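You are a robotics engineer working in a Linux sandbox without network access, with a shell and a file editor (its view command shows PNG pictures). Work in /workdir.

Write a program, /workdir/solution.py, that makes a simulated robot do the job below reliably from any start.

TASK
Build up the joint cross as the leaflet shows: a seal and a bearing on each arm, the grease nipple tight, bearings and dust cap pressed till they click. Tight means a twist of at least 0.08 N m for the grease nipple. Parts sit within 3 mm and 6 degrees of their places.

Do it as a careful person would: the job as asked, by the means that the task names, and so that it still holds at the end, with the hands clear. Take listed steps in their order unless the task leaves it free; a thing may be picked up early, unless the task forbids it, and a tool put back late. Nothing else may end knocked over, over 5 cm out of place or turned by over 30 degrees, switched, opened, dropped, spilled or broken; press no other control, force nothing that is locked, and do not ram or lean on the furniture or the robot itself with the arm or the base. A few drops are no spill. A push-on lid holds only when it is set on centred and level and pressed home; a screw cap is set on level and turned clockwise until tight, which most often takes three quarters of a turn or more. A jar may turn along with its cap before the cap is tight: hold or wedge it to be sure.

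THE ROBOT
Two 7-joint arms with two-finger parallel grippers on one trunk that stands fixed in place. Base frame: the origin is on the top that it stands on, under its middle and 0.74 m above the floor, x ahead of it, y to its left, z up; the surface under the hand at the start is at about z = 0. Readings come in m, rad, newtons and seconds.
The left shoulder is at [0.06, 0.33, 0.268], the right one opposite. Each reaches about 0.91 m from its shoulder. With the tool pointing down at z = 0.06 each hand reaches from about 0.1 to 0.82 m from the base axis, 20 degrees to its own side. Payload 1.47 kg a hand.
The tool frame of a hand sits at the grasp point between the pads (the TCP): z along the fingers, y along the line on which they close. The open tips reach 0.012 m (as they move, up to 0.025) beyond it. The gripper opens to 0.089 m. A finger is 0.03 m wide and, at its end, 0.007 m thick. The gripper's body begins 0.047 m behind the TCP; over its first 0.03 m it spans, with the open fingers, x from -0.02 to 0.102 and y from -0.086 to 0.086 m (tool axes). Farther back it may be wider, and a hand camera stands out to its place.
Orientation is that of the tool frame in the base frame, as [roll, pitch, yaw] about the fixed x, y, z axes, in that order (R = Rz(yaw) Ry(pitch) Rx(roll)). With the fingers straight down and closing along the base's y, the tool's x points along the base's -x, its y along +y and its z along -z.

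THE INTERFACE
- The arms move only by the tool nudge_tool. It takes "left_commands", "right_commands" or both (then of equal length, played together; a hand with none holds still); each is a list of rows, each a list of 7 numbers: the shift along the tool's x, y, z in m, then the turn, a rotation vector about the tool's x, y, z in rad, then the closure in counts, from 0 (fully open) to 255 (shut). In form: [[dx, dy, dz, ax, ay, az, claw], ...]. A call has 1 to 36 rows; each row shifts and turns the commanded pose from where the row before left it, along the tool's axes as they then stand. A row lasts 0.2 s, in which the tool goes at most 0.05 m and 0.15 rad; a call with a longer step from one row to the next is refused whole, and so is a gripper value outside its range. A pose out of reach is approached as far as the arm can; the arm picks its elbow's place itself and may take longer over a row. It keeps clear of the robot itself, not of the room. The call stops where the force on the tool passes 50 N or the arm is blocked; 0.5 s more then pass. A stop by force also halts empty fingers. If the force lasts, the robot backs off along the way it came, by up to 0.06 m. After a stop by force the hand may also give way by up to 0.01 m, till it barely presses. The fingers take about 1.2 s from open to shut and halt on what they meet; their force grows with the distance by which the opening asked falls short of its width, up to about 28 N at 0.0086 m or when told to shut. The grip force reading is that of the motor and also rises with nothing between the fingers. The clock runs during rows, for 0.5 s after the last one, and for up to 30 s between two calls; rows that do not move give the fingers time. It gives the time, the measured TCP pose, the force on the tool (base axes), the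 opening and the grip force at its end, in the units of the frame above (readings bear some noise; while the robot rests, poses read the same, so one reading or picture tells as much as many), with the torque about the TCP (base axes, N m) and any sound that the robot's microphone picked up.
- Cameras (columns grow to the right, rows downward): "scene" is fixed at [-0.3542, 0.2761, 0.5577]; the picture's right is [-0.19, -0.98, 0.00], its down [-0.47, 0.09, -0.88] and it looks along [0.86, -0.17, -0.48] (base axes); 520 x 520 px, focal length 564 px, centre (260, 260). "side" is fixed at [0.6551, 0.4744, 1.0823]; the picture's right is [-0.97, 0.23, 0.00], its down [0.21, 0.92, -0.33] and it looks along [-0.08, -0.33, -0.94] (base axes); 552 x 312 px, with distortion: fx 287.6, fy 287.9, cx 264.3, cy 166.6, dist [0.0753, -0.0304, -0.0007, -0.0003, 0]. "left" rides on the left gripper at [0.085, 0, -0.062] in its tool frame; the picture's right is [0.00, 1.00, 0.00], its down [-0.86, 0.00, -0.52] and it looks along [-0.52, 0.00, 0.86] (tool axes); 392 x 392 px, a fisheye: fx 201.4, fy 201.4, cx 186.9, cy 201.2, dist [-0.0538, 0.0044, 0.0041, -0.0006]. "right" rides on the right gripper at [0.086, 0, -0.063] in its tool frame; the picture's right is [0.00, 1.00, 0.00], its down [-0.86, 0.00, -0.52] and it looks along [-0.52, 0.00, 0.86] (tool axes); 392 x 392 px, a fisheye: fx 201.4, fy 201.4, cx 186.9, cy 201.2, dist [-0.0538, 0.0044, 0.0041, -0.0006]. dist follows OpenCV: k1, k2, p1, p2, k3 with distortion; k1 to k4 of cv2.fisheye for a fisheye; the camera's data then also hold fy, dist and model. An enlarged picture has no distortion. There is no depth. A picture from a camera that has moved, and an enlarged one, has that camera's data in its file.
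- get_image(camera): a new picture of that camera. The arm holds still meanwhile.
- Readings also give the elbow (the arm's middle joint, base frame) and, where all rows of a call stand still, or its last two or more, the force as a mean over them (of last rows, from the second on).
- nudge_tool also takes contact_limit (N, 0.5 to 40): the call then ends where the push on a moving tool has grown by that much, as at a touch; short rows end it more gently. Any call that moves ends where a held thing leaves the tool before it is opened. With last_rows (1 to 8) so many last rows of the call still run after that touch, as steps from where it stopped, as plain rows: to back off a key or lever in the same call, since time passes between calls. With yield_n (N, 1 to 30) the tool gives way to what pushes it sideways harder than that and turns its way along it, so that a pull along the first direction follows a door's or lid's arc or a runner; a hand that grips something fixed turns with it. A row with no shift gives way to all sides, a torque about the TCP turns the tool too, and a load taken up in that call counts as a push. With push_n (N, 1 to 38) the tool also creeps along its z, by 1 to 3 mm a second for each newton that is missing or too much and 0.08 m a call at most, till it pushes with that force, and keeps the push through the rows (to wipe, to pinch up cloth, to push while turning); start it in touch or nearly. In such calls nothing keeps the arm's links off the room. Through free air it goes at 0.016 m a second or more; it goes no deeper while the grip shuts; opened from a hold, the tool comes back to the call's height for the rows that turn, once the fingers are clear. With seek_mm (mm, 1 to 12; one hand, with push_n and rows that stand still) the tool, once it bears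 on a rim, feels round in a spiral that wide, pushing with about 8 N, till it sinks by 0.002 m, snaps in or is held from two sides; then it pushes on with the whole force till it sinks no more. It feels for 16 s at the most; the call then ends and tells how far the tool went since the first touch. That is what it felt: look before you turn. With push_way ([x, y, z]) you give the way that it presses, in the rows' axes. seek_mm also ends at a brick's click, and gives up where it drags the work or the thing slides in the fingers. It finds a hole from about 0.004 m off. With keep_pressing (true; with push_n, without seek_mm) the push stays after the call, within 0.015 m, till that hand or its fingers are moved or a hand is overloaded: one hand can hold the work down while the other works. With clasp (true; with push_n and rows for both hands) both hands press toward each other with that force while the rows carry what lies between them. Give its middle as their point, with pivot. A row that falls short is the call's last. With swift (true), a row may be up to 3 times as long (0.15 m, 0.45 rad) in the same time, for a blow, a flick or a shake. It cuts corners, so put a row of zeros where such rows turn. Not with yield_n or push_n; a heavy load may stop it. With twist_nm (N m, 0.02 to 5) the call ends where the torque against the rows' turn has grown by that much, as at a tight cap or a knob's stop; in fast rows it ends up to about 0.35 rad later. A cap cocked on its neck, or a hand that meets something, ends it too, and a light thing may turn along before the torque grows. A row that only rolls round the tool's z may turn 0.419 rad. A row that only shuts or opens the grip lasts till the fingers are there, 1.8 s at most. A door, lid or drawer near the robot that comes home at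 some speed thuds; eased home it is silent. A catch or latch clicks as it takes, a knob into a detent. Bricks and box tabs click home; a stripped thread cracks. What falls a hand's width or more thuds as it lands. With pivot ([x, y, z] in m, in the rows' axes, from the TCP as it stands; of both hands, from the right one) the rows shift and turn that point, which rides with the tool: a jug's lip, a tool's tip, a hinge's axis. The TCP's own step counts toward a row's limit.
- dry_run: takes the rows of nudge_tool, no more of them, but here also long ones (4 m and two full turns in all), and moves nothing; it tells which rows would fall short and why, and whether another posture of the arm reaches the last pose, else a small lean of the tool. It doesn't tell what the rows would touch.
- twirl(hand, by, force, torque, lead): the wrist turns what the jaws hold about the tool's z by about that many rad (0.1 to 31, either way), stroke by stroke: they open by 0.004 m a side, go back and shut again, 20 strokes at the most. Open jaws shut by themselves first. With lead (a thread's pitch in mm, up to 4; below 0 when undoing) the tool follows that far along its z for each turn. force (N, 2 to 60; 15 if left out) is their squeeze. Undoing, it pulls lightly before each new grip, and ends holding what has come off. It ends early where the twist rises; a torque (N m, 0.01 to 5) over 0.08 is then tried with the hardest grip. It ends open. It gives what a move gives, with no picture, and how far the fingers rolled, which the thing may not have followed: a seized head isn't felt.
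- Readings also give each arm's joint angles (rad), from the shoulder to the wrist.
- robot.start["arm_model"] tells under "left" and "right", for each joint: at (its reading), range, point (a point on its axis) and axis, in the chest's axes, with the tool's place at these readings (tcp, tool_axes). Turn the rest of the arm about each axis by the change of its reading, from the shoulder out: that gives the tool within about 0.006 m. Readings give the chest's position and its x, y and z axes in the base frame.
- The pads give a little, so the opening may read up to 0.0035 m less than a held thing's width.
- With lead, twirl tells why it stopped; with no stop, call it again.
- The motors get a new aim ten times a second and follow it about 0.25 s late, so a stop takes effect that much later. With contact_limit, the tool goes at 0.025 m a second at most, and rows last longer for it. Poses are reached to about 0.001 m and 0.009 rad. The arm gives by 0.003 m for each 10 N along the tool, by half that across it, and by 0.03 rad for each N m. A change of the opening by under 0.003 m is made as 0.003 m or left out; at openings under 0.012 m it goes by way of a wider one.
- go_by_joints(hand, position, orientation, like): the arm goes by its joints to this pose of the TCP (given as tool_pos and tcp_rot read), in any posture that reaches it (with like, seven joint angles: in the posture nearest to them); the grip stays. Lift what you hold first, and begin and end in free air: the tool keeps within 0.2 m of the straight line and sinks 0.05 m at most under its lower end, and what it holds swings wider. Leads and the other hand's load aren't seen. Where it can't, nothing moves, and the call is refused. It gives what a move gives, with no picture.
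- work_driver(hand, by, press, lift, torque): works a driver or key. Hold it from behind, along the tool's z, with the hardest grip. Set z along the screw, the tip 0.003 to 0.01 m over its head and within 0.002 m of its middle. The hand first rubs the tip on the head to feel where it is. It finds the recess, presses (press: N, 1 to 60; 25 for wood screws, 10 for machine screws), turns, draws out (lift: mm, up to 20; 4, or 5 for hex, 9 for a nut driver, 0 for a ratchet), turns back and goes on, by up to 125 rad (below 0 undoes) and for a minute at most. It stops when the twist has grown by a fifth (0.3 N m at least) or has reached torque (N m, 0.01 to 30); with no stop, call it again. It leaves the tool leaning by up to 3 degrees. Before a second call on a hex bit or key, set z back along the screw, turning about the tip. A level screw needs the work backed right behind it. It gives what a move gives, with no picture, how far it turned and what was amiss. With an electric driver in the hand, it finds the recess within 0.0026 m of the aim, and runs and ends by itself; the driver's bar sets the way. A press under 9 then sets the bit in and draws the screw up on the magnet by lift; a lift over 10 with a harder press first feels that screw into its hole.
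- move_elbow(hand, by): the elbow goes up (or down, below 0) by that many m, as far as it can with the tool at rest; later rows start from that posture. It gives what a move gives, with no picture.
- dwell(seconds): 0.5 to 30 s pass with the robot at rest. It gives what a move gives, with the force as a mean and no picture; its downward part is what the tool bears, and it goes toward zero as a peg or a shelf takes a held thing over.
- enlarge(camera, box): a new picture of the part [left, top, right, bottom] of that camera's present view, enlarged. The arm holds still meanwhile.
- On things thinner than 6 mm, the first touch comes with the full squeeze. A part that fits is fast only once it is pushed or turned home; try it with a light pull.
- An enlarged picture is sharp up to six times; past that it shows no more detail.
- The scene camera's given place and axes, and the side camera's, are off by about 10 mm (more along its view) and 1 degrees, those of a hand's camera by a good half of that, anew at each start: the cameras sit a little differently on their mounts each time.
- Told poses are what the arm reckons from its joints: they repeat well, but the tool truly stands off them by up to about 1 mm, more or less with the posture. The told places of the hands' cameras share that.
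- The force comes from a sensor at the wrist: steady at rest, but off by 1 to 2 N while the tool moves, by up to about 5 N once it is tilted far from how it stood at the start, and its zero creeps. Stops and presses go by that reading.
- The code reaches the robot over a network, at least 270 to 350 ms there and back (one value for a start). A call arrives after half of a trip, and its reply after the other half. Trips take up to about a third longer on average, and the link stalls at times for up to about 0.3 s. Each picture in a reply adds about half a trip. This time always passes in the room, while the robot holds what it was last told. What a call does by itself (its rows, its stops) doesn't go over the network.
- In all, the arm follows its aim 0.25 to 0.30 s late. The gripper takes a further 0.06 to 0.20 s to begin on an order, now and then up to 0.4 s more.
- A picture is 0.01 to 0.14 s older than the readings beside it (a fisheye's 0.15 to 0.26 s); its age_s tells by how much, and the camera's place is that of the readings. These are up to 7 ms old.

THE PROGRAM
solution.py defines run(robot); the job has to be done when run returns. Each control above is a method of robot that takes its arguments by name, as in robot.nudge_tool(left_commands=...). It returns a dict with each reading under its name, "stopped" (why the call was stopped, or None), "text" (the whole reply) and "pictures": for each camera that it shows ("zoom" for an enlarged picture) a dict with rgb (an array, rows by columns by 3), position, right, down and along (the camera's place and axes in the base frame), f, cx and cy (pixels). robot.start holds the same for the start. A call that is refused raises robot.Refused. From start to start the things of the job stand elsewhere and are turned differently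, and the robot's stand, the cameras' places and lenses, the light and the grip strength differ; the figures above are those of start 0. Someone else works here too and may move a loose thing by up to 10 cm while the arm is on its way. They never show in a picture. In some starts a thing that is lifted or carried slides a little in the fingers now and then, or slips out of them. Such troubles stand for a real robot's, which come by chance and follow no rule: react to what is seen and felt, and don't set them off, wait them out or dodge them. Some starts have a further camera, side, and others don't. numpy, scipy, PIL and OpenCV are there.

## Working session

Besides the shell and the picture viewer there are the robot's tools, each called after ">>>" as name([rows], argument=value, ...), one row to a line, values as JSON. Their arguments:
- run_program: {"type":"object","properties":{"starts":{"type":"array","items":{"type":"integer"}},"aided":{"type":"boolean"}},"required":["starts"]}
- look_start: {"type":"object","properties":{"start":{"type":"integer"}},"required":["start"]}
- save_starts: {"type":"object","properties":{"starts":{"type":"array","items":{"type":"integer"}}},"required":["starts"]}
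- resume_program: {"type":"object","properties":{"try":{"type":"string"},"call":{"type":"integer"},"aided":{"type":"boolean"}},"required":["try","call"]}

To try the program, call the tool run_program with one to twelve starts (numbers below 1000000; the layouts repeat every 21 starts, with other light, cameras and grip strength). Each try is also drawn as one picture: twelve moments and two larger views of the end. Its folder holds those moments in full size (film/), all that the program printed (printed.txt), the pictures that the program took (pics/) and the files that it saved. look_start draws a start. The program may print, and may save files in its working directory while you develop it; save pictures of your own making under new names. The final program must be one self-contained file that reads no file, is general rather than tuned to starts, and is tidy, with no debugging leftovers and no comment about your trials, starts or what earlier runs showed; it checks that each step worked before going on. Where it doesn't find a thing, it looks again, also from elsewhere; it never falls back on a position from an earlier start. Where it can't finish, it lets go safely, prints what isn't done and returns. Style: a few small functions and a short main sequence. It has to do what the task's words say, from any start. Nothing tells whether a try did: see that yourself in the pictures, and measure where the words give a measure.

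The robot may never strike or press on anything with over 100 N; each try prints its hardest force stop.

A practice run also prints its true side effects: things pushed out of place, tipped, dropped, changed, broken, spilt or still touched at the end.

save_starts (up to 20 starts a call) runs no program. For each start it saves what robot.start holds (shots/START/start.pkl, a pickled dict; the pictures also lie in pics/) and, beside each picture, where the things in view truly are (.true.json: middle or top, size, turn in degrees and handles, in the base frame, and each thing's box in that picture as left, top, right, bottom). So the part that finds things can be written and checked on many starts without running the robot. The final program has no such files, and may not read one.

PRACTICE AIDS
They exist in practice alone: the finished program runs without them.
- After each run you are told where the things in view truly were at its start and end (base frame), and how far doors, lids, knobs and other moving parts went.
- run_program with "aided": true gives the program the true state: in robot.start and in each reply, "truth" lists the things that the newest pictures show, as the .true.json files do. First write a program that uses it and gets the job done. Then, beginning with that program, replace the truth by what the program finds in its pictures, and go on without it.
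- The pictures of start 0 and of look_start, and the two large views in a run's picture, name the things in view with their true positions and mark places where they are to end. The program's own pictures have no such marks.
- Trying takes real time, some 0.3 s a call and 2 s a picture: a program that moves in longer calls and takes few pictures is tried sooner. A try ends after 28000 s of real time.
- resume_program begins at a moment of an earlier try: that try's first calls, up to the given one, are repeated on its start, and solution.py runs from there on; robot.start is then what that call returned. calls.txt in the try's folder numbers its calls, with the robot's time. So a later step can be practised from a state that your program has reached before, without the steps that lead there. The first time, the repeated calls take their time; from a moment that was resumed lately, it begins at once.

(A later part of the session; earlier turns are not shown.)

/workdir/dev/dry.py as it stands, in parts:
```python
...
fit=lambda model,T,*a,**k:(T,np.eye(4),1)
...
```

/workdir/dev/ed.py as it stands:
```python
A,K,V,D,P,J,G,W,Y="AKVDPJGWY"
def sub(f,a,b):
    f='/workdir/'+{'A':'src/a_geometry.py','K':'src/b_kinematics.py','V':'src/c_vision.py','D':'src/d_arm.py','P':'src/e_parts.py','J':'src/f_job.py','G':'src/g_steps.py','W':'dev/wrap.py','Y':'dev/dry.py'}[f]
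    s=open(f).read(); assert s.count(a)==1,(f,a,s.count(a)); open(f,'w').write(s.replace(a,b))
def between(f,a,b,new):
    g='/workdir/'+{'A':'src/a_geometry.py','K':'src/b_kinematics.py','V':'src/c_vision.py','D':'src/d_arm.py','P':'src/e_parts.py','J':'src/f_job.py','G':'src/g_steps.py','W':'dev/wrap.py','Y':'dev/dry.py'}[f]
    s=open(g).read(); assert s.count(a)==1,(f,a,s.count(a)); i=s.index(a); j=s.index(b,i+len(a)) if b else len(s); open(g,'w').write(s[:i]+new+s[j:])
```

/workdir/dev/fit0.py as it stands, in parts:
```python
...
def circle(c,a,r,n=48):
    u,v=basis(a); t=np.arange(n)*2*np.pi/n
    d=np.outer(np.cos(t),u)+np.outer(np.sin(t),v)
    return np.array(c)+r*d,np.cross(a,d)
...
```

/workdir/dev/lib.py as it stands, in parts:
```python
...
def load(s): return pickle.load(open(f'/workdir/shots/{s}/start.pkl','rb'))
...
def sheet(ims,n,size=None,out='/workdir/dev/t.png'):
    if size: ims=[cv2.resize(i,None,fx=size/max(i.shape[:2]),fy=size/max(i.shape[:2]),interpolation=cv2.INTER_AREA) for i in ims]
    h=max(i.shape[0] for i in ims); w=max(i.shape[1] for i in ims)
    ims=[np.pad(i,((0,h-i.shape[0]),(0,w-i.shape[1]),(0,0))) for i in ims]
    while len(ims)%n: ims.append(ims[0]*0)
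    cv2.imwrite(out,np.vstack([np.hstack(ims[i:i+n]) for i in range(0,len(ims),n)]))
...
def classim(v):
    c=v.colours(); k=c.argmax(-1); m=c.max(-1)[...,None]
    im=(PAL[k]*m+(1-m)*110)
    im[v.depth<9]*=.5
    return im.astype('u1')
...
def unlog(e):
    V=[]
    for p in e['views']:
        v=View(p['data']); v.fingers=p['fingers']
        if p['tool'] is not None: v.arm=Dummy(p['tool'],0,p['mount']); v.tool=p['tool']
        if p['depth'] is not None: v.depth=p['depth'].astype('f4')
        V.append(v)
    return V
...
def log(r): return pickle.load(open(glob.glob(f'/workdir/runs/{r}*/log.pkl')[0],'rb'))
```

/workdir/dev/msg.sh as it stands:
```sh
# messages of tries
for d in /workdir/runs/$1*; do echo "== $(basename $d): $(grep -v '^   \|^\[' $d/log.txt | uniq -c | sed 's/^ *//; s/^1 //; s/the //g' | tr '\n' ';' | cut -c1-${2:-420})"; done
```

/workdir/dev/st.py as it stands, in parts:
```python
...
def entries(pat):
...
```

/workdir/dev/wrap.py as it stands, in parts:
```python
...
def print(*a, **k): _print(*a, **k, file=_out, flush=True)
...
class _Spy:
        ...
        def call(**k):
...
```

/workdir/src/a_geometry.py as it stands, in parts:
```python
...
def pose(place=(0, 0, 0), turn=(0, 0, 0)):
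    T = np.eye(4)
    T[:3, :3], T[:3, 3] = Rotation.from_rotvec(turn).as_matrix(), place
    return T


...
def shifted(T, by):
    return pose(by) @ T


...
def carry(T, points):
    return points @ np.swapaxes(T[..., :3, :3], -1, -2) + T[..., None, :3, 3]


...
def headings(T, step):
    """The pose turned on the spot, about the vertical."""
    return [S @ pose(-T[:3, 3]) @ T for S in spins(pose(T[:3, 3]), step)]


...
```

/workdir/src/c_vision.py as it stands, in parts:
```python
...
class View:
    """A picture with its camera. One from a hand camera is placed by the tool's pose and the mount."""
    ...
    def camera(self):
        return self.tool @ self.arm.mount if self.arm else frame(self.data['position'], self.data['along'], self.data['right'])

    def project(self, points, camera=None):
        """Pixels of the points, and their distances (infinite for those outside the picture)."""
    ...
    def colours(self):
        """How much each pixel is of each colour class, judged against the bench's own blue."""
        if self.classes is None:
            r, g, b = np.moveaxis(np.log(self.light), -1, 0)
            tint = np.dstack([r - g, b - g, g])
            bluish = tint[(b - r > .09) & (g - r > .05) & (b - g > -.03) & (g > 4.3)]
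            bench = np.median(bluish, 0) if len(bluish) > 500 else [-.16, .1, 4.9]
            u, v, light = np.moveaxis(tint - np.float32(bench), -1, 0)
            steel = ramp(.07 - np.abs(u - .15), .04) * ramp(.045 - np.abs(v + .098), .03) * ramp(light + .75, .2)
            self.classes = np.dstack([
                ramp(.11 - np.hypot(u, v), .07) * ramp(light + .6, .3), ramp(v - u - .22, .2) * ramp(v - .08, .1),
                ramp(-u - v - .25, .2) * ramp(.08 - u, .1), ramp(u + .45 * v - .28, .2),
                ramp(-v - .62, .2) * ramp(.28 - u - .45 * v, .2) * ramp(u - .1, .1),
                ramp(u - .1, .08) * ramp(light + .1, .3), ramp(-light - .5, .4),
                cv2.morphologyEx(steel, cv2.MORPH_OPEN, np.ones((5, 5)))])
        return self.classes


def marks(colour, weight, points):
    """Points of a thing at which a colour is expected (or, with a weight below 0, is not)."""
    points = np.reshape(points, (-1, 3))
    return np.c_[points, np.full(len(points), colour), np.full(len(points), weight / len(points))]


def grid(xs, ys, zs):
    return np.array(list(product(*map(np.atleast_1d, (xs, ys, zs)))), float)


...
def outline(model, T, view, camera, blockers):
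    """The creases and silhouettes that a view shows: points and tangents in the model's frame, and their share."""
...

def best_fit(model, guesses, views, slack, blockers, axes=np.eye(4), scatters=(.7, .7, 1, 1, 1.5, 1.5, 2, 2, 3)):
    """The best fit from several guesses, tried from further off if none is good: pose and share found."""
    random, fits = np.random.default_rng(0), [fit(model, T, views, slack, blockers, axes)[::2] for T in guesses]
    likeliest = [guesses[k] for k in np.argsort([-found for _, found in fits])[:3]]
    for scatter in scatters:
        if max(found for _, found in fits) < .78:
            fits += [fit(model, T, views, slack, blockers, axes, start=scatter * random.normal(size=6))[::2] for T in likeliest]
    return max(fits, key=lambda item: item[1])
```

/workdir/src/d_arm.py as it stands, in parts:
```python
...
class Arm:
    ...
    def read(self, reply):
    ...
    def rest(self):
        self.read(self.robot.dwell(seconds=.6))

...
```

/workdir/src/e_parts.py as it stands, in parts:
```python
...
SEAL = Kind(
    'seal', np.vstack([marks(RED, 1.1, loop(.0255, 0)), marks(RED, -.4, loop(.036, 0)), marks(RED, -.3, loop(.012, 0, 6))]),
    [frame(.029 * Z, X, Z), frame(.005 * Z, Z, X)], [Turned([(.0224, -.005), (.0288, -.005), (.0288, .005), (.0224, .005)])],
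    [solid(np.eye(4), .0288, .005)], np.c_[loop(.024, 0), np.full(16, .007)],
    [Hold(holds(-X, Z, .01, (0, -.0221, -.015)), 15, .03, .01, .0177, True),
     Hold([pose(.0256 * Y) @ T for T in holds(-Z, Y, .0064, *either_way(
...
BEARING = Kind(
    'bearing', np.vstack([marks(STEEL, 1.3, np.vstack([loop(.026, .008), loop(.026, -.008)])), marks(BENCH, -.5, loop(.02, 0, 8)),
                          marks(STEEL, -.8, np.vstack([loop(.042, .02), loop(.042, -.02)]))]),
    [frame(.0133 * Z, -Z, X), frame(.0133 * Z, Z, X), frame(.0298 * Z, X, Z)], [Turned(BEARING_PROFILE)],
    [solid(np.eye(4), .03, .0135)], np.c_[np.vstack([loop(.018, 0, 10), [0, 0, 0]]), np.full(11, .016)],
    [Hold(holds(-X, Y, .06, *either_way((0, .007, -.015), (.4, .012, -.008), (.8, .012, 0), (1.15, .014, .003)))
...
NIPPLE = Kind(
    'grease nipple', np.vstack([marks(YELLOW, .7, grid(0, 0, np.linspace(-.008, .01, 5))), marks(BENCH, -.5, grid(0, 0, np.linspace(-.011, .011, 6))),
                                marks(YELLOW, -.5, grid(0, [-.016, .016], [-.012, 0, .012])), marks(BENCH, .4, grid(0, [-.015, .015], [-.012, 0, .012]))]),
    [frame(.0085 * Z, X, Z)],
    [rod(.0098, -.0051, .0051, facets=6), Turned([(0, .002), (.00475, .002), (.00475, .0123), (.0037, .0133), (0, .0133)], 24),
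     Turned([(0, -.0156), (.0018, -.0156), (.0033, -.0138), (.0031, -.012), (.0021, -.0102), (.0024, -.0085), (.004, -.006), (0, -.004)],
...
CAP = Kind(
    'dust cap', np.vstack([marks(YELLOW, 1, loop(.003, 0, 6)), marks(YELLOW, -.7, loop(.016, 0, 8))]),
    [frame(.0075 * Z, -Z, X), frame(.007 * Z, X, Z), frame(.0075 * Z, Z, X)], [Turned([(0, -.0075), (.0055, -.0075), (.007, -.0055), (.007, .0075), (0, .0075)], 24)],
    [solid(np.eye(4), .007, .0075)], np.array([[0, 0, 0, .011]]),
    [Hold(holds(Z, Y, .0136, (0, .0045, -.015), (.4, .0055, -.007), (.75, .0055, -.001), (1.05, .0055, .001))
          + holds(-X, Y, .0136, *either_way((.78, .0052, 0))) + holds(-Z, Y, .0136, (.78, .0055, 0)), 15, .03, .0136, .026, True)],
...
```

>>> run_program(starts=[37,38,39,40,42,45,47,49,50,51,52,53], aided=true)

```text
start 37: the program ran to its end; ended at 889 s after 450 calls; force stops 0; side effects: none; picture: runs/023_start37/film.png
truly, at the start (base frame, m): red seal middle [0.257, -0.171, 0.037], turned -91.0 degrees; red seal middle [0.255, -0.271, 0.037], turned -91.0 degrees; red seal middle [0.124, 0.109, 0.037], turned -83.0 degrees; red seal middle [0.137, 0.01, 0.037], turned -83.0 degrees; needle bearing middle [0.332, -0.172, 0.038], turned -91.0 degrees; needle bearing middle [0.33, -0.272, 0.038], turned -91.0 degrees; needle bearing middle [0.198, 0.119, 0.038], turned -83.0 degrees; needle bearing middle [0.211, 0.02, 0.038], turned -83.0 degrees; grease nipple middle [0.16, -0.538, 0.009], turned -99.0 degrees; yellow dust cap middle [0.211, -0.691, 0.034], turned -9.0 degrees; leaflet middle [0.527, -0.153, 0.133], turned -82.0 degrees; bearing cradle middle [0.296, -0.222, 0.008], turned -91.0 degrees; nipple holder middle [0.215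, -0.667, 0.017], turned -99.0 degrees
truly, at the end (base frame, m): red seal middle [0.219, -0.466, 0.077], turned 135.0 degrees; red seal middle [0.291, -0.466, 0.077], turned -135.0 degrees; red seal middle [0.219, -0.394, 0.077], turned 45.0 degrees; red seal middle [0.291, -0.394, 0.078], turned -45.0 degrees; needle bearing middle [0.205, -0.48, 0.078], turned 135.0 degrees; needle bearing middle [0.305, -0.48, 0.078], turned -135.0 degrees; needle bearing middle [0.205, -0.38, 0.078], turned 45.0 degrees; needle bearing middle [0.305, -0.38, 0.078], turned -45.0 degrees; grease nipple middle [0.255, -0.43, 0.119], turned -31.0 degrees; yellow dust cap middle [0.255, -0.43, 0.131], turned 30.0 degrees

start 38: the program ran to its end; ended at 2790 s after 1290 calls; force stops 0; side effects: none; picture: runs/023_start38/film.png
truly, at the start (base frame, m): red seal middle [0.621, 0.187, 0.037], turned -153.0 degrees; red seal middle [0.532, 0.143, 0.037], turned -153.0 degrees; red seal middle [0.889, 0.132, 0.037], turned 169.0 degrees; red seal middle [0.791, 0.152, 0.037], turned 169.0 degrees; needle bearing middle [0.655, 0.12, 0.038], turned -153.0 degrees; needle bearing middle [0.566, 0.075, 0.038], turned -153.0 degrees; needle bearing middle [0.875, 0.059, 0.038], turned 169.0 degrees; needle bearing middle [0.776, 0.078, 0.038], turned 169.0 degrees; grease nipple middle [0.166, -0.003, 0.009], turned -175.0 degrees; yellow dust cap middle [0.184, 0.157, 0.034], turned -91.0 degrees; nipple holder middle [0.208, 0.156, 0.017], turned 179.0 degrees; leaflet middle [0.547, -0.282, 0.133], turned -168.0 degrees; bearing cradle middle [0.595, 0.129, 0.008], turned -153.0 degrees
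truly, at the end (base frame, m): red seal middle [0.334, 0.009, 0.078], turned 135.0 degrees; red seal middle [0.406, 0.009, 0.077], turned -135.0 degrees; red seal middle [0.406, 0.081, 0.077], turned -45.0 degrees; red seal middle [0.334, 0.081, 0.077], turned 45.0 degrees; needle bearing middle [0.32, 0.095, 0.078], turned 45.0 degrees; needle bearing middle [0.32, -0.005, 0.078], turned 135.0 degrees; needle bearing middle [0.192, -0.137, 0.03], turned 135.0 degrees; needle bearing middle [0.42, 0.095, 0.078], turned -45.0 degrees; grease nipple middle [0.166, -0.003, 0.009], turned -175.0 degrees; yellow dust cap middle [0.184, 0.157, 0.034], turned -91.0 degrees

start 39: the program ran to its end; ended at 909 s after 454 calls; force stops 0; side effects: none; picture: runs/023_start39/film.png
truly, at the start (base frame, m): red seal middle [0.666, -0.005, 0.037], turned 176.0 degrees; red seal middle [0.566, 0.002, 0.037], turned 176.0 degrees; red seal middle [0.848, 0.16, 0.037], turned -178.0 degrees; red seal middle [0.748, 0.157, 0.037], turned -178.0 degrees; needle bearing middle [0.66, -0.08, 0.038], turned 176.0 degrees; needle bearing middle [0.561, -0.072, 0.038], turned 176.0 degrees; needle bearing middle [0.85, 0.085, 0.038], turned -178.0 degrees; needle bearing middle [0.75, 0.082, 0.038], turned -178.0 degrees; grease nipple middle [0.097, 0.127, 0.009], turned 105.0 degrees; yellow dust cap middle [0.204, -0.016, 0.034], turned -121.0 degrees; nipple holder middle [0.225, -0.028, 0.017], turned 149.0 degrees; leaflet middle [0.614, -0.273, 0.133], turned -169.0 degrees; bearing cradle middle [0.613, -0.041, 0.008], turned 176.0 degrees
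truly, at the end (base frame, m): red seal middle [0.406, 0.081, 0.078], turned -45.0 degrees; red seal middle [0.406, 0.009, 0.078], turned -135.0 degrees; red seal middle [0.334, 0.081, 0.077], turned 45.0 degrees; red seal middle [0.334, 0.009, 0.077], turned 135.0 degrees; needle bearing middle [0.32, 0.095, 0.078], turned 45.0 degrees; needle bearing middle [0.32, -0.005, 0.078], turned 135.0 degrees; needle bearing middle [0.42, 0.094, 0.078], turned -45.0 degrees; needle bearing middle [0.42, -0.005, 0.078], turned -135.0 degrees; grease nipple middle [0.37, 0.045, 0.119], turned 111.0 degrees; yellow dust cap middle [0.37, 0.045, 0.131], turned -99.0 degrees

start 40: the program ran to its end; ended at 874 s after 449 calls; force stops 0; side effects: none; picture: runs/023_start40/film.png
truly, at the start (base frame, m): red seal middle [0.106, -0.075, 0.037], turned -84.0 degrees; red seal middle [0.117, -0.174, 0.037], turned -84.0 degrees; red seal middle [0.102, 0.172, 0.037], turned -77.0 degrees; red seal middle [0.124, 0.074, 0.037], turned -77.0 degrees; needle bearing middle [0.181, -0.067, 0.038], turned -84.0 degrees; needle bearing middle [0.192, -0.166, 0.038], turned -84.0 degrees; needle bearing middle [0.175, 0.189, 0.038], turned -77.0 degrees; needle bearing middle [0.197, 0.091, 0.038], turned -77.0 degrees; grease nipple middle [0.211, -0.631, 0.009], turned -31.0 degrees; yellow dust cap middle [0.112, -0.491, 0.034], turned 32.0 degrees; leaflet middle [0.548, -0.101, 0.133], turned -95.0 degrees; bearing cradle middle [0.151, -0.12, 0.008], turned -84.0 degrees
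truly, at the end (base frame, m): red seal middle [0.291, -0.294, 0.077], turned -45.0 degrees; red seal middle [0.291, -0.366, 0.077], turned -135.0 degrees; red seal middle [0.219, -0.366, 0.077], turned 135.0 degrees; red seal middle [0.219, -0.294, 0.077], turned 45.0 degrees; needle bearing middle [0.305, -0.28, 0.078], turned -45.0 degrees; needle bearing middle [0.305, -0.38, 0.078], turned -135.0 degrees; needle bearing middle [0.205, -0.28, 0.078], turned 45.0 degrees; needle bearing middle [0.205, -0.38, 0.078], turned 135.0 degrees; grease nipple middle [0.255, -0.33, 0.119], turned -7.0 degrees; yellow dust cap middle [0.255, -0.33, 0.131], turned 102.0 degrees

start 42: the program ran to its end; ended at 953 s after 476 calls; force stops 0; side effects: none; picture: runs/023_start42/film.png
truly, at the start (base frame, m): red seal middle [0.627, -0.019, 0.037], turned -162.0 degrees; red seal middle [0.532, -0.051, 0.037], turned -162.0 degrees; red seal middle [0.879, 0.231, 0.037], turned -171.0 degrees; red seal middle [0.78, 0.216, 0.037], turned -171.0 degrees; needle bearing middle [0.65, -0.091, 0.038], turned -162.0 degrees; needle bearing middle [0.555, -0.122, 0.038], turned -162.0 degrees; needle bearing middle [0.891, 0.157, 0.038], turned -171.0 degrees; needle bearing middle [0.792, 0.142, 0.038], turned -171.0 degrees; grease nipple middle [0.139, 0.018, 0.009], turned 79.0 degrees; yellow dust cap middle [0.116, 0.051, 0.034], turned -95.0 degrees; leaflet middle [0.553, -0.318, 0.133], turned 179.0 degrees; nipple holder middle [0.14, 0.049, 0.017], turned 175.0 degrees
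truly, at the end (base frame, m): red seal middle [0.406, 0.081, 0.077], turned -45.0 degrees; red seal middle [0.406, 0.009, 0.078], turned -135.0 degrees; red seal middle [0.334, 0.081, 0.077], turned 45.0 degrees; red seal middle [0.334, 0.009, 0.077], turned 135.0 degrees; needle bearing middle [0.32, 0.095, 0.078], turned 45.0 degrees; needle bearing middle [0.32, -0.005, 0.078], turned 135.0 degrees; needle bearing middle [0.42, 0.095, 0.078], turned -45.0 degrees; needle bearing middle [0.42, -0.005, 0.078], turned -135.0 degrees; grease nipple middle [0.37, 0.045, 0.119], turned 12.0 degrees; yellow dust cap middle [0.37, 0.045, 0.131], turned -60.0 degrees

start 45: the program ran to its end; ended at 1104 s after 533 calls; force stops 0; side effects: none; picture: runs/023_start45/film.png
truly, at the start (base frame, m): red seal middle [0.318, 0.331, 0.037], turned -129.0 degrees; red seal middle [0.255, 0.253, 0.037], turned -129.0 degrees; red seal middle [0.493, 0.485, 0.037], turned -136.0 degrees; red seal middle [0.421, 0.415, 0.037], turned -136.0 degrees; needle bearing middle [0.376, 0.283, 0.038], turned -129.0 degrees; needle bearing middle [0.313, 0.206, 0.038], turned -129.0 degrees; needle bearing middle [0.545, 0.432, 0.038], turned -136.0 degrees; needle bearing middle [0.474, 0.362, 0.038], turned -136.0 degrees; grease nipple middle [0.055, 0.104, 0.009], turned 133.0 degrees; yellow dust cap middle [0.02, -0.128, 0.034], turned -57.0 degrees; leaflet middle [0.554, 0.057, 0.133], turned -127.0 degrees; bearing cradle middle [0.317, 0.267, 0.008], turned -129.0 degrees; bearing cradle middle [0.485, 0.422, 0.008], turned -136.0 degrees
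truly, at the end (base frame, m): red seal middle [0.108, 0.081, 0.077], turned 90.0 degrees; red seal middle [0.159, 0.03, 0.078], turned -180.0 degrees; red seal middle [0.159, 0.132, 0.077], turned 0.0 degrees; red seal middle [0.21, 0.081, 0.078], turned -90.0 degrees; needle bearing middle [0.229, 0.081, 0.078], turned -90.0 degrees; needle bearing middle [0.159, 0.011, 0.078], turned -180.0 degrees; needle bearing middle [0.089, 0.081, 0.078], turned 90.0 degrees; needle bearing middle [0.159, 0.151, 0.078], turned 0.0 degrees; grease nipple middle [0.159, 0.081, 0.119], turned -12.0 degrees; yellow dust cap middle [0.159, 0.081, 0.131], turned -80.0 degrees

start 47: the program ran to its end; ended at 1421 s after 789 calls; force stops 0; side effects: none; picture: runs/023_start47/film.png
truly, at the start (base frame, m): red seal middle [0.599, 0.169, 0.037], turned 142.0 degrees; red seal middle [0.521, 0.23, 0.037], turned 142.0 degrees; red seal middle [0.916, 0.191, 0.037], turned 151.0 degrees; red seal middle [0.828, 0.239, 0.037], turned 151.0 degrees; needle bearing middle [0.553, 0.11, 0.038], turned 142.0 degrees; needle bearing middle [0.474, 0.171, 0.038], turned 142.0 degrees; needle bearing middle [0.88, 0.125, 0.038], turned 151.0 degrees; needle bearing middle [0.792, 0.174, 0.038], turned 151.0 degrees; grease nipple middle [0.089, 0.039, 0.009], turned -64.0 degrees; yellow dust cap middle [0.19, 0.089, 0.034], turned -104.0 degrees; leaflet middle [0.501, -0.303, 0.133], turned -172.0 degrees; nipple holder middle [0.213, 0.083, 0.017], turned 166.0 degrees; bearing cradle middle [0.535, 0.168, 0.008], turned 142.0 degrees
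truly, at the end (base frame, m): red seal middle [0.334, 0.081, 0.078], turned 45.0 degrees; red seal middle [0.334, 0.009, 0.078], turned 135.0 degrees; red seal middle [0.406, 0.009, 0.077], turned -135.0 degrees; red seal middle [0.406, 0.081, 0.077], turned -45.0 degrees; needle bearing middle [0.32, 0.095, 0.078], turned 45.0 degrees; needle bearing middle [0.32, -0.005, 0.078], turned 135.0 degrees; needle bearing middle [0.42, -0.005, 0.078], turned -135.0 degrees; needle bearing middle [0.42, 0.094, 0.078], turned -45.0 degrees; grease nipple middle [0.089, 0.039, 0.009], turned -64.0 degrees; yellow dust cap middle [0.19, 0.089, 0.034], turned -104.0 degrees

start 49: the program ran to its end; ended at 907 s after 467 calls; force stops 0; side effects: none; picture: runs/023_start49/film.png
truly, at the start (base frame, m): red seal middle [0.356, -0.088, 0.037], turned 6.0 degrees; red seal middle [0.456, -0.077, 0.037], turned 6.0 degrees; red seal middle [0.116, -0.17, 0.037], turned 14.0 degrees; red seal middle [0.213, -0.146, 0.037], turned 14.0 degrees; needle bearing middle [0.348, -0.013, 0.038], turned 6.0 degrees; needle bearing middle [0.448, -0.003, 0.038], turned 6.0 degrees; needle bearing middle [0.098, -0.097, 0.038], turned 14.0 degrees; needle bearing middle [0.196, -0.074, 0.038], turned 14.0 degrees; grease nipple middle [0.748, -0.063, 0.009], turned 159.0 degrees; yellow dust cap middle [0.723, -0.209, 0.034], turned 111.0 degrees; bearing cradle middle [0.402, -0.043, 0.008], turned 6.0 degrees; leaflet middle [0.581, 0.249, 0.133], turned -16.0 degrees; bearing cradle middle [0.155, -0.119, 0.008], turned 14.0 degrees
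truly, at the end (base frame, m): red seal middle [0.594, -0.081, 0.077], turned 135.0 degrees; red seal middle [0.594, -0.009, 0.077], turned 45.0 degrees; red seal middle [0.666, -0.009, 0.078], turned -45.0 degrees; red seal middle [0.666, -0.081, 0.078], turned -135.0 degrees; needle bearing middle [0.58, -0.094, 0.078], turned 135.0 degrees; needle bearing middle [0.58, 0.005, 0.078], turned 45.0 degrees; needle bearing middle [0.68, 0.005, 0.078], turned -45.0 degrees; needle bearing middle [0.68, -0.094, 0.078], turned -135.0 degrees; grease nipple middle [0.63, -0.045, 0.119], turned 179.0 degrees; yellow dust cap middle [0.63, -0.045, 0.131], turned 120.0 degrees

start 50: the program ran to its end; ended at 1182 s after 603 calls; force stops 0; side effects: none; picture: runs/023_start50/film.png
truly, at the start (base frame, m): red seal middle [0.436, 0.004, 0.037], turned 2.0 degrees; red seal middle [0.535, 0.008, 0.037], turned 2.0 degrees; red seal middle [0.155, 0.045, 0.037], turned -29.0 degrees; red seal middle [0.242, -0.003, 0.037], turned -29.0 degrees; needle bearing middle [0.432, 0.078, 0.038], turned 2.0 degrees; needle bearing middle [0.532, 0.083, 0.038], turned 2.0 degrees; needle bearing middle [0.191, 0.111, 0.038], turned -29.0 degrees; needle bearing middle [0.279, 0.062, 0.038], turned -29.0 degrees; grease nipple middle [0.577, -0.123, 0.009], turned -149.0 degrees; yellow dust cap middle [0.806, -0.222, 0.034], turned 54.0 degrees; bearing cradle middle [0.484, 0.046, 0.008], turned 2.0 degrees; leaflet middle [0.57, 0.269, 0.133], turned -4.0 degrees; bearing cradle middle [0.218, 0.056, 0.008], turned -29.0 degrees
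truly, at the end (base frame, m): red seal middle [0.644, -0.009, 0.077], turned 45.0 degrees; red seal middle [0.644, -0.081, 0.077], turned -45.0 degrees; red seal middle [0.716, -0.009, 0.077], turned -45.0 degrees; red seal middle [0.716, -0.081, 0.077], turned -135.0 degrees; needle bearing middle [0.73, 0.005, 0.078], turned -45.0 degrees; needle bearing middle [0.63, 0.005, 0.078], turned 45.0 degrees; needle bearing middle [0.73, -0.094, 0.078], turned -135.0 degrees; needle bearing middle [0.63, -0.094, 0.078], turned 135.0 degrees; grease nipple middle [0.68, -0.045, 0.119], turned -179.0 degrees; yellow dust cap middle [0.68, -0.045, 0.131], turned 73.0 degrees

start 51: the program ran to its end; ended at 995 s after 510 calls; force stops 0; side effects: none; picture: runs/023_start51/film.png
truly, at the start (base frame, m): red seal middle [0.628, 0.109, 0.037], turned 176.0 degrees; red seal middle [0.528, 0.116, 0.037], turned 176.0 degrees; red seal middle [0.876, 0.129, 0.037], turned -168.0 degrees; red seal middle [0.778, 0.109, 0.037], turned -168.0 degrees; needle bearing middle [0.622, 0.034, 0.038], turned 176.0 degrees; needle bearing middle [0.523, 0.041, 0.038], turned 176.0 degrees; needle bearing middle [0.891, 0.056, 0.038], turned -168.0 degrees; needle bearing middle [0.793, 0.035, 0.038], turned -168.0 degrees; grease nipple middle [0.466, -0.04, 0.009], turned 155.0 degrees; yellow dust cap middle [0.199, 0.157, 0.034], turned -119.0 degrees; nipple holder middle [0.22, 0.145, 0.017], turned 151.0 degrees; bearing cradle middle [0.575, 0.073, 0.008], turned 176.0 degrees; leaflet middle [0.62, -0.3, 0.133], turned 178.0 degrees
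truly, at the end (base frame, m): red seal middle [0.406, 0.081, 0.078], turned -45.0 degrees; red seal middle [0.406, 0.009, 0.077], turned -135.0 degrees; red seal middle [0.334, 0.081, 0.077], turned 45.0 degrees; red seal middle [0.334, 0.009, 0.077], turned 135.0 degrees; needle bearing middle [0.32, 0.095, 0.078], turned 45.0 degrees; needle bearing middle [0.32, -0.005, 0.078], turned 135.0 degrees; needle bearing middle [0.42, 0.094, 0.078], turned -45.0 degrees; needle bearing middle [0.42, -0.005, 0.078], turned -135.0 degrees; grease nipple middle [0.37, 0.045, 0.119], turned 110.0 degrees; yellow dust cap middle [0.37, 0.045, 0.131], turned -90.0 degrees

start 52: the program ran to its end; ended at 2228 s after 1224 calls; force stops 0; side effects: none; picture: runs/023_start52/film.png
truly, at the start (base frame, m): red seal middle [0.384, -0.082, 0.037], turned -19.0 degrees; red seal middle [0.478, -0.115, 0.037], turned -19.0 degrees; red seal middle [0.157, -0.055, 0.037], turned 26.0 degrees; red seal middle [0.246, -0.011, 0.037], turned 26.0 degrees; needle bearing middle [0.408, -0.011, 0.038], turned -19.0 degrees; needle bearing middle [0.503, -0.044, 0.038], turned -19.0 degrees; needle bearing middle [0.124, 0.013, 0.038], turned 26.0 degrees; needle bearing middle [0.214, 0.057, 0.038], turned 26.0 degrees; grease nipple middle [0.605, 0.056, 0.009], turned 32.0 degrees; yellow dust cap middle [0.886, -0.038, 0.034], turned 108.0 degrees; leaflet middle [0.608, 0.24, 0.133], turned 2.0 degrees; bearing cradle middle [0.184, 0.003, 0.008], turned 26.0 degrees; bearing cradle middle [0.444, -0.061, 0.008], turned -19.0 degrees
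truly, at the end (base frame, m): red seal middle [0.644, -0.081, 0.077], turned 135.0 degrees; red seal middle [0.644, -0.009, 0.078], turned 45.0 degrees; red seal middle [0.716, -0.009, 0.077], turned -45.0 degrees; red seal middle [0.716, -0.081, 0.077], turned -135.0 degrees; needle bearing middle [0.73, 0.005, 0.078], turned -45.0 degrees; needle bearing middle [0.63, 0.005, 0.078], turned 45.0 degrees; needle bearing middle [0.73, -0.095, 0.078], turned -135.0 degrees; needle bearing middle [0.63, -0.095, 0.078], turned 135.0 degrees; grease nipple middle [0.68, -0.045, 0.119], turned 96.0 degrees; yellow dust cap middle [0.527, -0.297, 0.008], turned 77.0 degrees

start 53: the program ran to its end; ended at 929 s after 481 calls; force stops 1, the hardest at 50 N; side effects: none; picture: runs/023_start53/film.png
truly, at the start (base frame, m): red seal middle [0.424, -0.035, 0.037], turned -28.0 degrees; red seal middle [0.513, -0.081, 0.037], turned -28.0 degrees; red seal middle [0.171, -0.158, 0.037], turned 11.0 degrees; red seal middle [0.269, -0.139, 0.037], turned 11.0 degrees; needle bearing middle [0.459, 0.032, 0.038], turned -28.0 degrees; needle bearing middle [0.547, -0.015, 0.038], turned -28.0 degrees; needle bearing middle [0.157, -0.084, 0.038], turned 11.0 degrees; needle bearing middle [0.255, -0.065, 0.038], turned 11.0 degrees; grease nipple middle [0.559, -0.162, 0.009], turned 84.0 degrees; yellow dust cap middle [0.891, -0.239, 0.034], turned 104.0 degrees; leaflet middle [0.573, 0.312, 0.133], turned 4.0 degrees; bearing cradle middle [0.487, -0.023, 0.008], turned -28.0 degrees; bearing cradle middle [0.212, -0.109, 0.008], turned 11.0 degrees
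truly, at the end (base frame, m): red seal middle [0.644, -0.131, 0.078], turned 135.0 degrees; red seal middle [0.644, -0.059, 0.078], turned 45.0 degrees; red seal middle [0.716, -0.059, 0.077], turned -45.0 degrees; red seal middle [0.716, -0.131, 0.077], turned -135.0 degrees; needle bearing middle [0.63, -0.045, 0.078], turned 45.0 degrees; needle bearing middle [0.73, -0.045, 0.078], turned -45.0 degrees; needle bearing middle [0.73, -0.144, 0.078], turned -135.0 degrees; needle bearing middle [0.63, -0.144, 0.078], turned 135.0 degrees; grease nipple middle [0.68, -0.095, 0.119], turned -171.0 degrees; yellow dust cap middle [0.68, -0.095, 0.131], turned 165.0 degrees
```

```bash
cd /workdir; sh dev/msg.sh 023 520
```

```text
== 023_start37: END calls 450 t 888.9 cpu 39;
== 023_start38: 7 bearing is nowhere to be seen;Stopped: bearing could not be fitted;Not done: 1 x bearing;Not done: 1 x grease nipple;Not done: 1 x dust cap;END calls 1290 t 2789.4 cpu 794;
== 023_start39: END calls 454 t 909.2 cpu 39;
== 023_start40: END calls 448 t 873.7 cpu 38;
== 023_start42: END calls 476 t 952.7 cpu 39;
== 023_start45: left arm finds no way;END calls 533 t 1103.8 cpu 88;
== 023_start47: 7 grease nipple is nowhere to be seen;Stopped: grease nipple could not be fitted;Not done: 1 x grease nipple;Not done: 1 x dust cap;END calls 789 t 1420.9 cpu 114;
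== 023_start49: END calls 466 t 906.4 cpu 38;
== 023_start50: seal cannot be carried on;fingers missed seal;END calls 603 t 1182.1 cpu 73;
== 023_start51: grease nipple cannot be carried on;END calls 510 t 994.6 cpu 49;
== 023_start52: dust cap could not be taken up;6 dust cap cannot be held for fitting;Stopped: dust cap could not be fitted;Not done: 1 x dust cap;END calls 1224 t 2227.5 cpu 91;
== 023_start53: END calls 481 t 928.8 cpu 41;
```

```bash
cd /workdir && f() { sed 's/  */ /g; s/0\./\./g' | cut -c1-${1:-170}; }; echo == 38; grep -n -m1 -B60 "nowhere" runs/023_start38/log.txt >/dev/null; awk '/set_down/{f=1} f' runs/023_start38/log.txt | grep -v "track\|spot cradle\|spot holder" | head -16 | f; echo == 47; grep -A12 -m1 "clear_away" runs/023_start47/log.txt | f; grep -B6 -m1 "nowhere" runs/023_start47/log.txt | f; echo == 52; awk '/==== dust cap/{f=1} f' runs/023_start52/log.txt | grep -v "spot holder" | head -24 | f
```

```text
== 38
[342 t592] set_down w .0268
 #51 measure_held bearing found .79 at [ .1929 -.1388 .0604] moved [-.1 -. -.1] turn [ .003 .007 -.004] truth-fit [ .1 -.2 -.4]
 spot bearing .60 [ .206 -.125 .03 ] x [. . 1.] z [-.79 -.61 . ]
 #52 sight bearing found .72 at [ .1922 -.1383 .0298] moved [-.5 .2 . ] turn [. . .] truth-fit [-.2 1.3 .2]
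 spot bearing .89 [ .194 -.138 .03 ] x [. . 1.] z [-.64 -.77 . ]
 spot bearing .68 [ .2 -.124 .03 ] x [. . 1.] z [-.77 -.64 . ]
 spot bearing .57 [ .193 -.138 .03 ] x [. . 1.] z [ .68 -.73 . ]
 #53 inspect bearing found .26 at [ .1975 -.1353 .0387] moved [-2.3 -2.5 -3. ] turn [ .721 -1.37 .758] truth-fit [-5.5 -1.7 -8.7]
 spot bearing .72 [ .116 -.327 .03 ] x [. . 1.] z [-.85 .53 . ]
 spot bearing .86 [ .113 -.329 .03 ] x [. . 1.] z [-1. .04 . ]
 spot bearing .74 [ .13 -.313 .03 ] x [. . 1.] z [-.95 -.31 . ]
 #54 inspect bearing found .16 at [ .1089 -.3276 .0187] moved [1.9 1. 3. ] turn [ 2.838 -.056 1.239] truth-fit [ 83.1 19.6 11.3]
 spot bearing .75 [ .096 -.367 .03 ] x [. . 1.] z [ .48 -.88 . ]
 REFUSED 397 go_by_joints it found no way there; nothing moved [1.15 .81 . 1.44 1.06 1.1 1.05]
 spot bearing .91 [ .112 -.329 .03 ] x [. . 1.] z [-1. -.03 . ]
 spot bearing .74 [ .124 -.304 .03 ] x [. . 1.] z [-.99 -.14 . ]
== 47
[25 t53] clear_away ====
 spot grease nipple .73 [.089 .038 .008] x [. . 1.] z [1. .07 . ]
 spot holder 1.01 [.197 .094 . ] x [-.72 -.7 . ] z [. . 1.]
 #1 track holder found .60 at [.2138 .0832 . ] moved [-5.6 -3.9 . ] turn [ . . -.01] 
 #2 track holder found .29 at [.1942 .0908 . ] moved [-2.7 -3.3 . ] turn [. . .03] 
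 spot grease nipple .20 [.121 .062 .008] x [. . 1.] z [-.07 -1. . ]
 spot holder 1.10 [.213 .082 . ] x [-.95 .31 . ] z [. . 1.]
 #3 track holder found .55 at [.2135 .0837 . ] moved [-.3 .5 . ] turn [ . . -.005] 
 #4 track holder found .55 at [.2135 .0837 . ] moved [-.3 .5 . ] turn [ . . -.005] 
 spot grease nipple 1.07 [.088 .038 .008] x [. . 1.] z [.96 .27 . ]
 #5 inspect grease nipple found .30 at [.1075 .0438 .0335] moved [-.5 .5 -.7] turn [-.039 -.502 -.011] truth-fit [-18.5 -4.8 -24.5]
 spot grease nipple .36 [.64 .19 .008] x [. . 1.] z [.59 .81 . ]
 spot grease nipple .33 [.879 .275 .008] x [. . 1.] z [-.97 -.26 . ]
 spot grease nipple .26 [.43 .185 .008] x [. . 1.] z [.77 .64 . ]
 spot grease nipple .36 [.975 .143 .008] x [. . 1.] z [-.86 .5 . ]
 spot grease nipple .37 [.838 .289 .009] x [. . 1.] z [.66 .75 . ]
 spot grease nipple .25 [.809 .272 .008] x [. . 1.] z [-.71 .7 . ]
 spot grease nipple .21 [1.212 .068 .008] x [. . 1.] z [1. .07 . ]
 spot grease nipple .39 [.988 .164 .008] x [. . 1.] z [-.92 .4 . ]
the grease nipple is nowhere to be seen
== 52
[471 t939] mount ==== dust cap
 #62 track holder found .43 at [ .8655 -.0505 . ] moved [3.6 2.1 . ] turn [ . . -.077] 
 #63 track holder found .54 at [ .8638 -.0459 . ] moved [-1.3 .5 . ] turn [ . . -.074] 
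 #64 sight dust cap found 1.00 at [ .8862 -.0383 .0335] moved [-.2 -.2 . ] turn [ . . -.] truth-fit [-.2 .3 .5]
 #65 track holder found .56 at [ .8639 -.0454 . ] moved [.2 .5 . ] turn [ . . -.012] 
 #66 track holder found .56 at [ .8639 -.0454 . ] moved [.2 .5 . ] turn [ . . -.012] 
 spot dust cap .98 [ .886 -.038 .008] x [ .96 -.27 . ] z [ . . -1.]
 #67 track holder found .54 at [ .8639 -.0456 . ] moved [-. -.2 . ] turn [ . . -.005] 
 #68 track holder found .54 at [ .8639 -.0456 . ] moved [-. -.2 . ] turn [ . . -.005] 
 spot dust cap .98 [ .886 -.038 .008] x [ .96 -.27 . ] z [ . . -1.]
 #69 inspect dust cap found .26 at [ .8881 -.0379 .0109] moved [1.9 .4 3.4] turn [ .017 .002 -.004] truth-fit [-2.1 -.1 23.1]
 spot dust cap .95 [ .913 -.041 .008] x [-.29 -.96 . ] z [ . . -1.]
 #70 track holder found .65 at [ .8635 -.0453 . ] moved [-.5 .4 . ] turn [ . . -.012] 
 #71 track holder found .65 at [ .8635 -.0453 . ] moved [-.5 .4 . ] turn [ . . -.012] 
 spot dust cap .98 [ .897 -.033 .007] x [ .68 -.73 . ] z [ . . -1.]
 #72 track holder found .53 at [ .8636 -.0458 . ] moved [ .1 -.5 . ] turn [. . .012] 
 #73 track holder found .53 at [ .8636 -.0458 . ] moved [ .1 -.5 . ] turn [. . .012] 
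 spot dust cap .98 [ .889 -.041 .008] x [-.33 .94 . ] z [ . . -1.]
 #74 inspect dust cap found .98 at [ .8861 -.0383 .0336] moved [-4. 1. 1.5] turn [ .001 -.004 -.047] truth-fit [-.1 .3 .4]
 #75 track holder found .56 at [ .8638 -.0457 . ] moved [.2 .1 . ] turn [. . .004] 
 #76 track holder found .56 at [ .8638 -.0457 . ] moved [.2 .1 . ] turn [. . .004] 
 spot dust cap .92 [ .885 -.041 .008] x [-.4 -.92 . ] z [. . 1.]
 #77 track holder found .55 at [ .8638 -.0458 . ] moved [ . -.1 . ] turn [. . .002] 
 #78 track holder found .55 at [ .8638 -.0458 . ] moved [ . -.1 . ] turn [. . .002] 
```

```bash
cd /workdir && export OMP_NUM_THREADS=1 && cat > dev/wp.py <<'EOF'
# wp.py run:call[:x,y,z[,half]] ... : wide picture at/after that call, cropped round a place, with its classes
exec(open('/workdir/dev/lib.py').read())
import os,re
def pic(run,call):
    fs=sorted((int(os.path.basename(f).split('_')[0]),f) for f in glob.glob(glob.glob(f'/workdir/runs/{run}*')[0]+'/pics/*.png') if 'zoom' not in f)
    n,f=next(x for x in fs if x[0]>=call); d=json.load(open(f[:-4]+'.json')); d['rgb']=cv2.imread(f)[:,:,::-1].copy()
    return n,View(d)
if __name__=='__main__':
  ims=[]
  for a in sys.argv[1:]:
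    a=a.split(':'); n,v=pic(a[0],int(a[1])); A=[v.data['rgb'][:,:,::-1].copy(),classim(v)]
    if len(a)>2:
        p=np.array(eval(a[2]),float); px,far=v.project(p[:3]); print(n,px,far)
        if len(p)>3 and np.isfinite(far):
            h=v.data['f']*p[3]/far; M=np.array([[150/h,0,150-px[0]*150/h],[0,150/h,150-px[1]*150/h]]); A=[cv2.warpAffine(i,M,(300,300),flags=cv2.INTER_LINEAR) for i in A]
        else: [cv2.circle(i,px.astype(int).tolist(),22,(255,0,255),1) for i in A]
    ims+=[cv2.resize(i,(300,300),interpolation=cv2.INTER_AREA) for i in A]
  sheet(ims,4)
EOF
python dev/wp.py 023_start38:350:.192,-.137,.03,.08 023_start38:364:.192,-.137,.03,.08 022_start46:58:.578,.113,.014 023_start47:30:.089,.039,.009 022_start48:50:.283,-.214,.03 022_start54:50:.498,-.355,.014
```

```text
382 [309.2096 430.6105] inf
382 [309.2096 430.6105] inf
58 [171.7521 214.9767] 0.4469320530013483
32 [ 93.3479 249.4216] 0.5547974315009038
56 [192.0472 179.0356] 0.36245028624626585
60 [206.9676 251.5043] 0.507595321097427
```

View /workdir/dev/t.png

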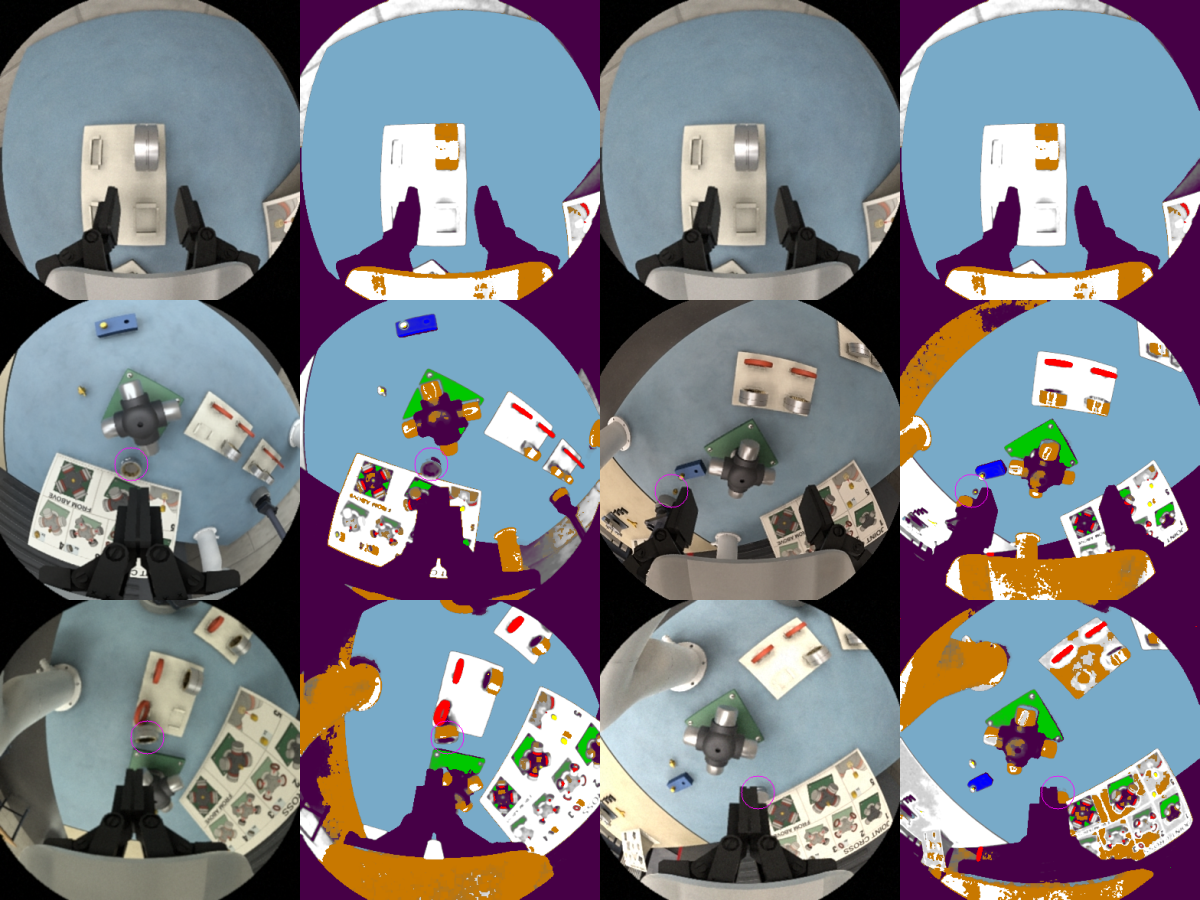

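```bash
cd /workdir && export OMP_NUM_THREADS=1 && cp -r src src_bak3 && python - <<'EOF'
exec(open('/workdir/dev/ed.py').read())
sub(V,'''        return self.classes

''','''        return self.classes

    def edges(self, reach):
        """How plainly an edge runs within so many pixels of each pixel, for each of eight directions."""
        dx, dy = (cv2.Sobel(np.log(self.light), -1, *order, scale=1 / 8) for order in ((1, 0), (0, 1)))
        slopes = np.dstack([norm(dx * np.sin(angle) - dy * np.cos(angle), axis=2) for angle in np.arange(8) * np.pi / 8])
        plain = np.clip((slopes - 2 * np.roll(slopes, 4, 2) - .015) / .06, 0, 1).astype('f4')
        near = cv2.dilate(plain, cv2.getStructuringElement(cv2.MORPH_ELLIPSE, (2 * int(reach) + 1,) * 2))
        return cv2.GaussianBlur(near, (0, 0), reach / 2)

''')
sub(V,'''def best_fit(''','''def scan(model, guesses, views, offsets):
    """Shifts each guess by the offset at which most of its outline runs along edges. Gives the likeliest first."""
    scores = np.zeros((len(guesses), len(offsets)))
    for view in views:
        edges = view.edges(.0015 * view.data['f'] / norm((view.camera() - guesses[0])[:3, 3]))
        for score, T in zip(scores, guesses):
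            points, tangents, _ = outline(model, shifted(T, offsets.mean(0)), view, view.camera(), ())
            some = np.random.default_rng(0).permutation(len(points))[:60]
            points, tangents = carry(T, points[some]), tangents[some] @ T[:3, :3].T
            along = view.project(points + 1e-4 * tangents)[0] - view.project(points)[0]
            direction = np.round(np.arctan2(along[:, 1], along[:, 0]) * 8 / np.pi).astype(int) % 8
            column, row = np.moveaxis(np.clip(view.project(points + offsets[:, None])[0] + .5, 0, view.size - 1).astype(int), -1, 0)
            rarity = 1 / (np.bincount(direction, minlength=8)[direction] + 4)
            score += edges[row, column, direction] @ rarity / (rarity.sum() + .3)
    return [shifted(guesses[k], offsets[scores[k].argmax()]) for k in np.argsort(-scores.max(1))]


def best_fit(''')
EOF
cat > dev/h7.py <<'EOF'
exec(open('/workdir/dev/st.py').read().split("if __name__")[0])
KINDS={k.name:k for k in (SEAL,BEARING,NIPPLE,CAP)}
E=[e for p in ('021','022','023') for e in entries(p) if e['fn']=='inspect' and norm((e['truth']-e['T'][:3,3])[:2])<.025 and len(e['views'])==2]
seen=set(); tot={}
for e in E:
    key=(e['run'],e['name'],tuple((e['truth']*100).round()),e['found']>.45)
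    if key in seen or e['name'] not in sys.argv[1] or (e['name']=='seal' and e['found']>.62): continue
    seen.add(key); kind=KINDS[e['name']]; V=unlog(e); t=time.time(); middle=e['T'][:3,3]
    leaning = [pose(turn=lean * Y) @ rest for rest in kind.rests if abs(rest[2, 2]) < .5 for lean in (.7, -.7)]
    lies=[T for lie in kind.rests+leaning for T in headings(shifted(lie,(middle-lie[:3,3])*[1,1,0]),15 if abs(lie[2,2])<.9 else 360)]
    span=np.arange(-.018,.019,.003)
    G=scan(kind.model,lies,V,grid(span,span,np.arange(0,.031,.003))); t1=time.time()-t
    fits=[fit(kind.model,T,V,[.002,.002,.002,.15,.15,.2],e['blockers'])[::2] for T in G[:10]]
    k=int(np.argmax([f for _,f in fits])); R,found=fits[k]
    old,new=1000*norm(e['truth']-e['R'][:3,3]),1000*norm(e['truth']-R[:3,3])
    a=tot.setdefault(e['name'],[0,0,0]); a[0]+=1; a[1]+=old<3.5 and e['found']>.45; a[2]+=new<3.5 and found>.45
    if new>2 or found<.6 or old>3.5: print(e['run'],e['i'],e['name'][-6:],'old %.2f %.1f new %.2f %.1f rank %d zz %.2f z %.3f t %.1f %.1f'%(e['found'],old,found,new,k,R[2,2],e['truth'][2],t1,time.time()-t),flush=True)
print(tot)
EOF
python dev/h7.py "seal bearing" > dev/o1.txt & python dev/h7.py "grease nipple dust cap" > dev/o2.txt; wait; cat dev/o1.txt dev/o2.txt
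```

```text
021_start48 12 seal old 0.60 0.9 new 0.60 1.0 rank 0 zz 0.97 z 0.013 t 2.3 3.2
022_start44 8 earing old 0.23 32.2 new 0.78 1.0 rank 2 zz -0.06 z 0.031 t 2.4 3.8
022_start44 41 earing old 0.24 13.7 new 0.77 0.4 rank 0 zz 0.00 z 0.030 t 2.4 4.2
022_start48 39 earing old 0.34 15.1 new 0.78 1.2 rank 0 zz 0.68 z 0.031 t 2.6 3.7
023_start38 53 earing old 0.26 10.4 new 0.65 1.0 rank 1 zz -0.00 z 0.030 t 2.4 4.0
{'seal': [6, np.int64(6), np.int64(6)], 'bearing': [5, np.int64(1), np.int64(5)]}
022_start44 70 nipple old 0.40 44.1 new 0.38 37.8 rank 3 zz 0.67 z 0.067 t 2.3 2.8
022_start44 77 nipple old 0.45 36.1 new 0.46 36.4 rank 1 zz 0.06 z 0.067 t 2.3 2.9
022_start44 88 st cap old 0.99 2.6 new 0.99 2.6 rank 1 zz 1.00 z 0.008 t 2.1 2.4
022_start44 94 st cap old 0.45 35.3 new 0.66 44.2 rank 8 zz 0.67 z 0.067 t 2.0 2.2
022_start44 99 st cap old 0.58 32.8 new 0.49 35.8 rank 3 zz -0.58 z 0.067 t 2.0 2.2
022_start44 107 st cap old 0.38 36.1 new 0.43 50.1 rank 2 zz -0.54 z 0.067 t 2.0 2.3
022_start46 33 nipple old 0.61 2.5 new 0.61 2.6 rank 0 zz 0.03 z 0.009 t 2.2 2.8
022_start46 37 nipple old 0.57 0.8 new 0.51 0.8 rank 3 zz 0.02 z 0.009 t 2.3 2.9
022_start46 46 st cap old 0.90 2.9 new 0.89 2.8 rank 1 zz 1.00 z 0.008 t 2.0 2.3
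022_start48 68 nipple old 0.78 2.0 new 0.76 2.0 rank 0 zz -0.00 z 0.009 t 2.4 3.0
022_start48 76 nipple old 0.78 2.1 new 0.56 4.9 rank 5 zz 0.02 z 0.009 t 2.3 3.0
022_start48 103 nipple old 0.76 2.1 new 0.76 2.1 rank 0 zz -0.01 z 0.009 t 2.4 3.0
022_start54 52 nipple old 0.84 0.9 new 0.85 2.4 rank 0 zz 0.02 z 0.009 t 2.3 2.8
022_start54 58 nipple old 0.38 9.8 new 0.70 0.6 rank 0 zz 0.02 z 0.021 t 2.3 2.8
023_start47 5 nipple old 0.30 31.1 new 0.50 1.5 rank 0 zz 0.00 z 0.009 t 2.3 2.9
023_start51 1 nipple old 0.57 3.7 new 0.75 1.4 rank 0 zz -0.01 z 0.009 t 2.4 3.0
023_start52 69 st cap old 0.26 23.2 new 1.00 2.3 rank 1 zz 1.00 z 0.034 t 1.4 1.5
023_start52 74 st cap old 0.98 0.5 new 1.00 2.6 rank 0 zz 1.00 z 0.034 t 1.5 1.7
{'grease nipple': [28, np.int64(23), np.int64(25)], 'dust cap': [9, np.int64(5), np.int64(6)]}
```

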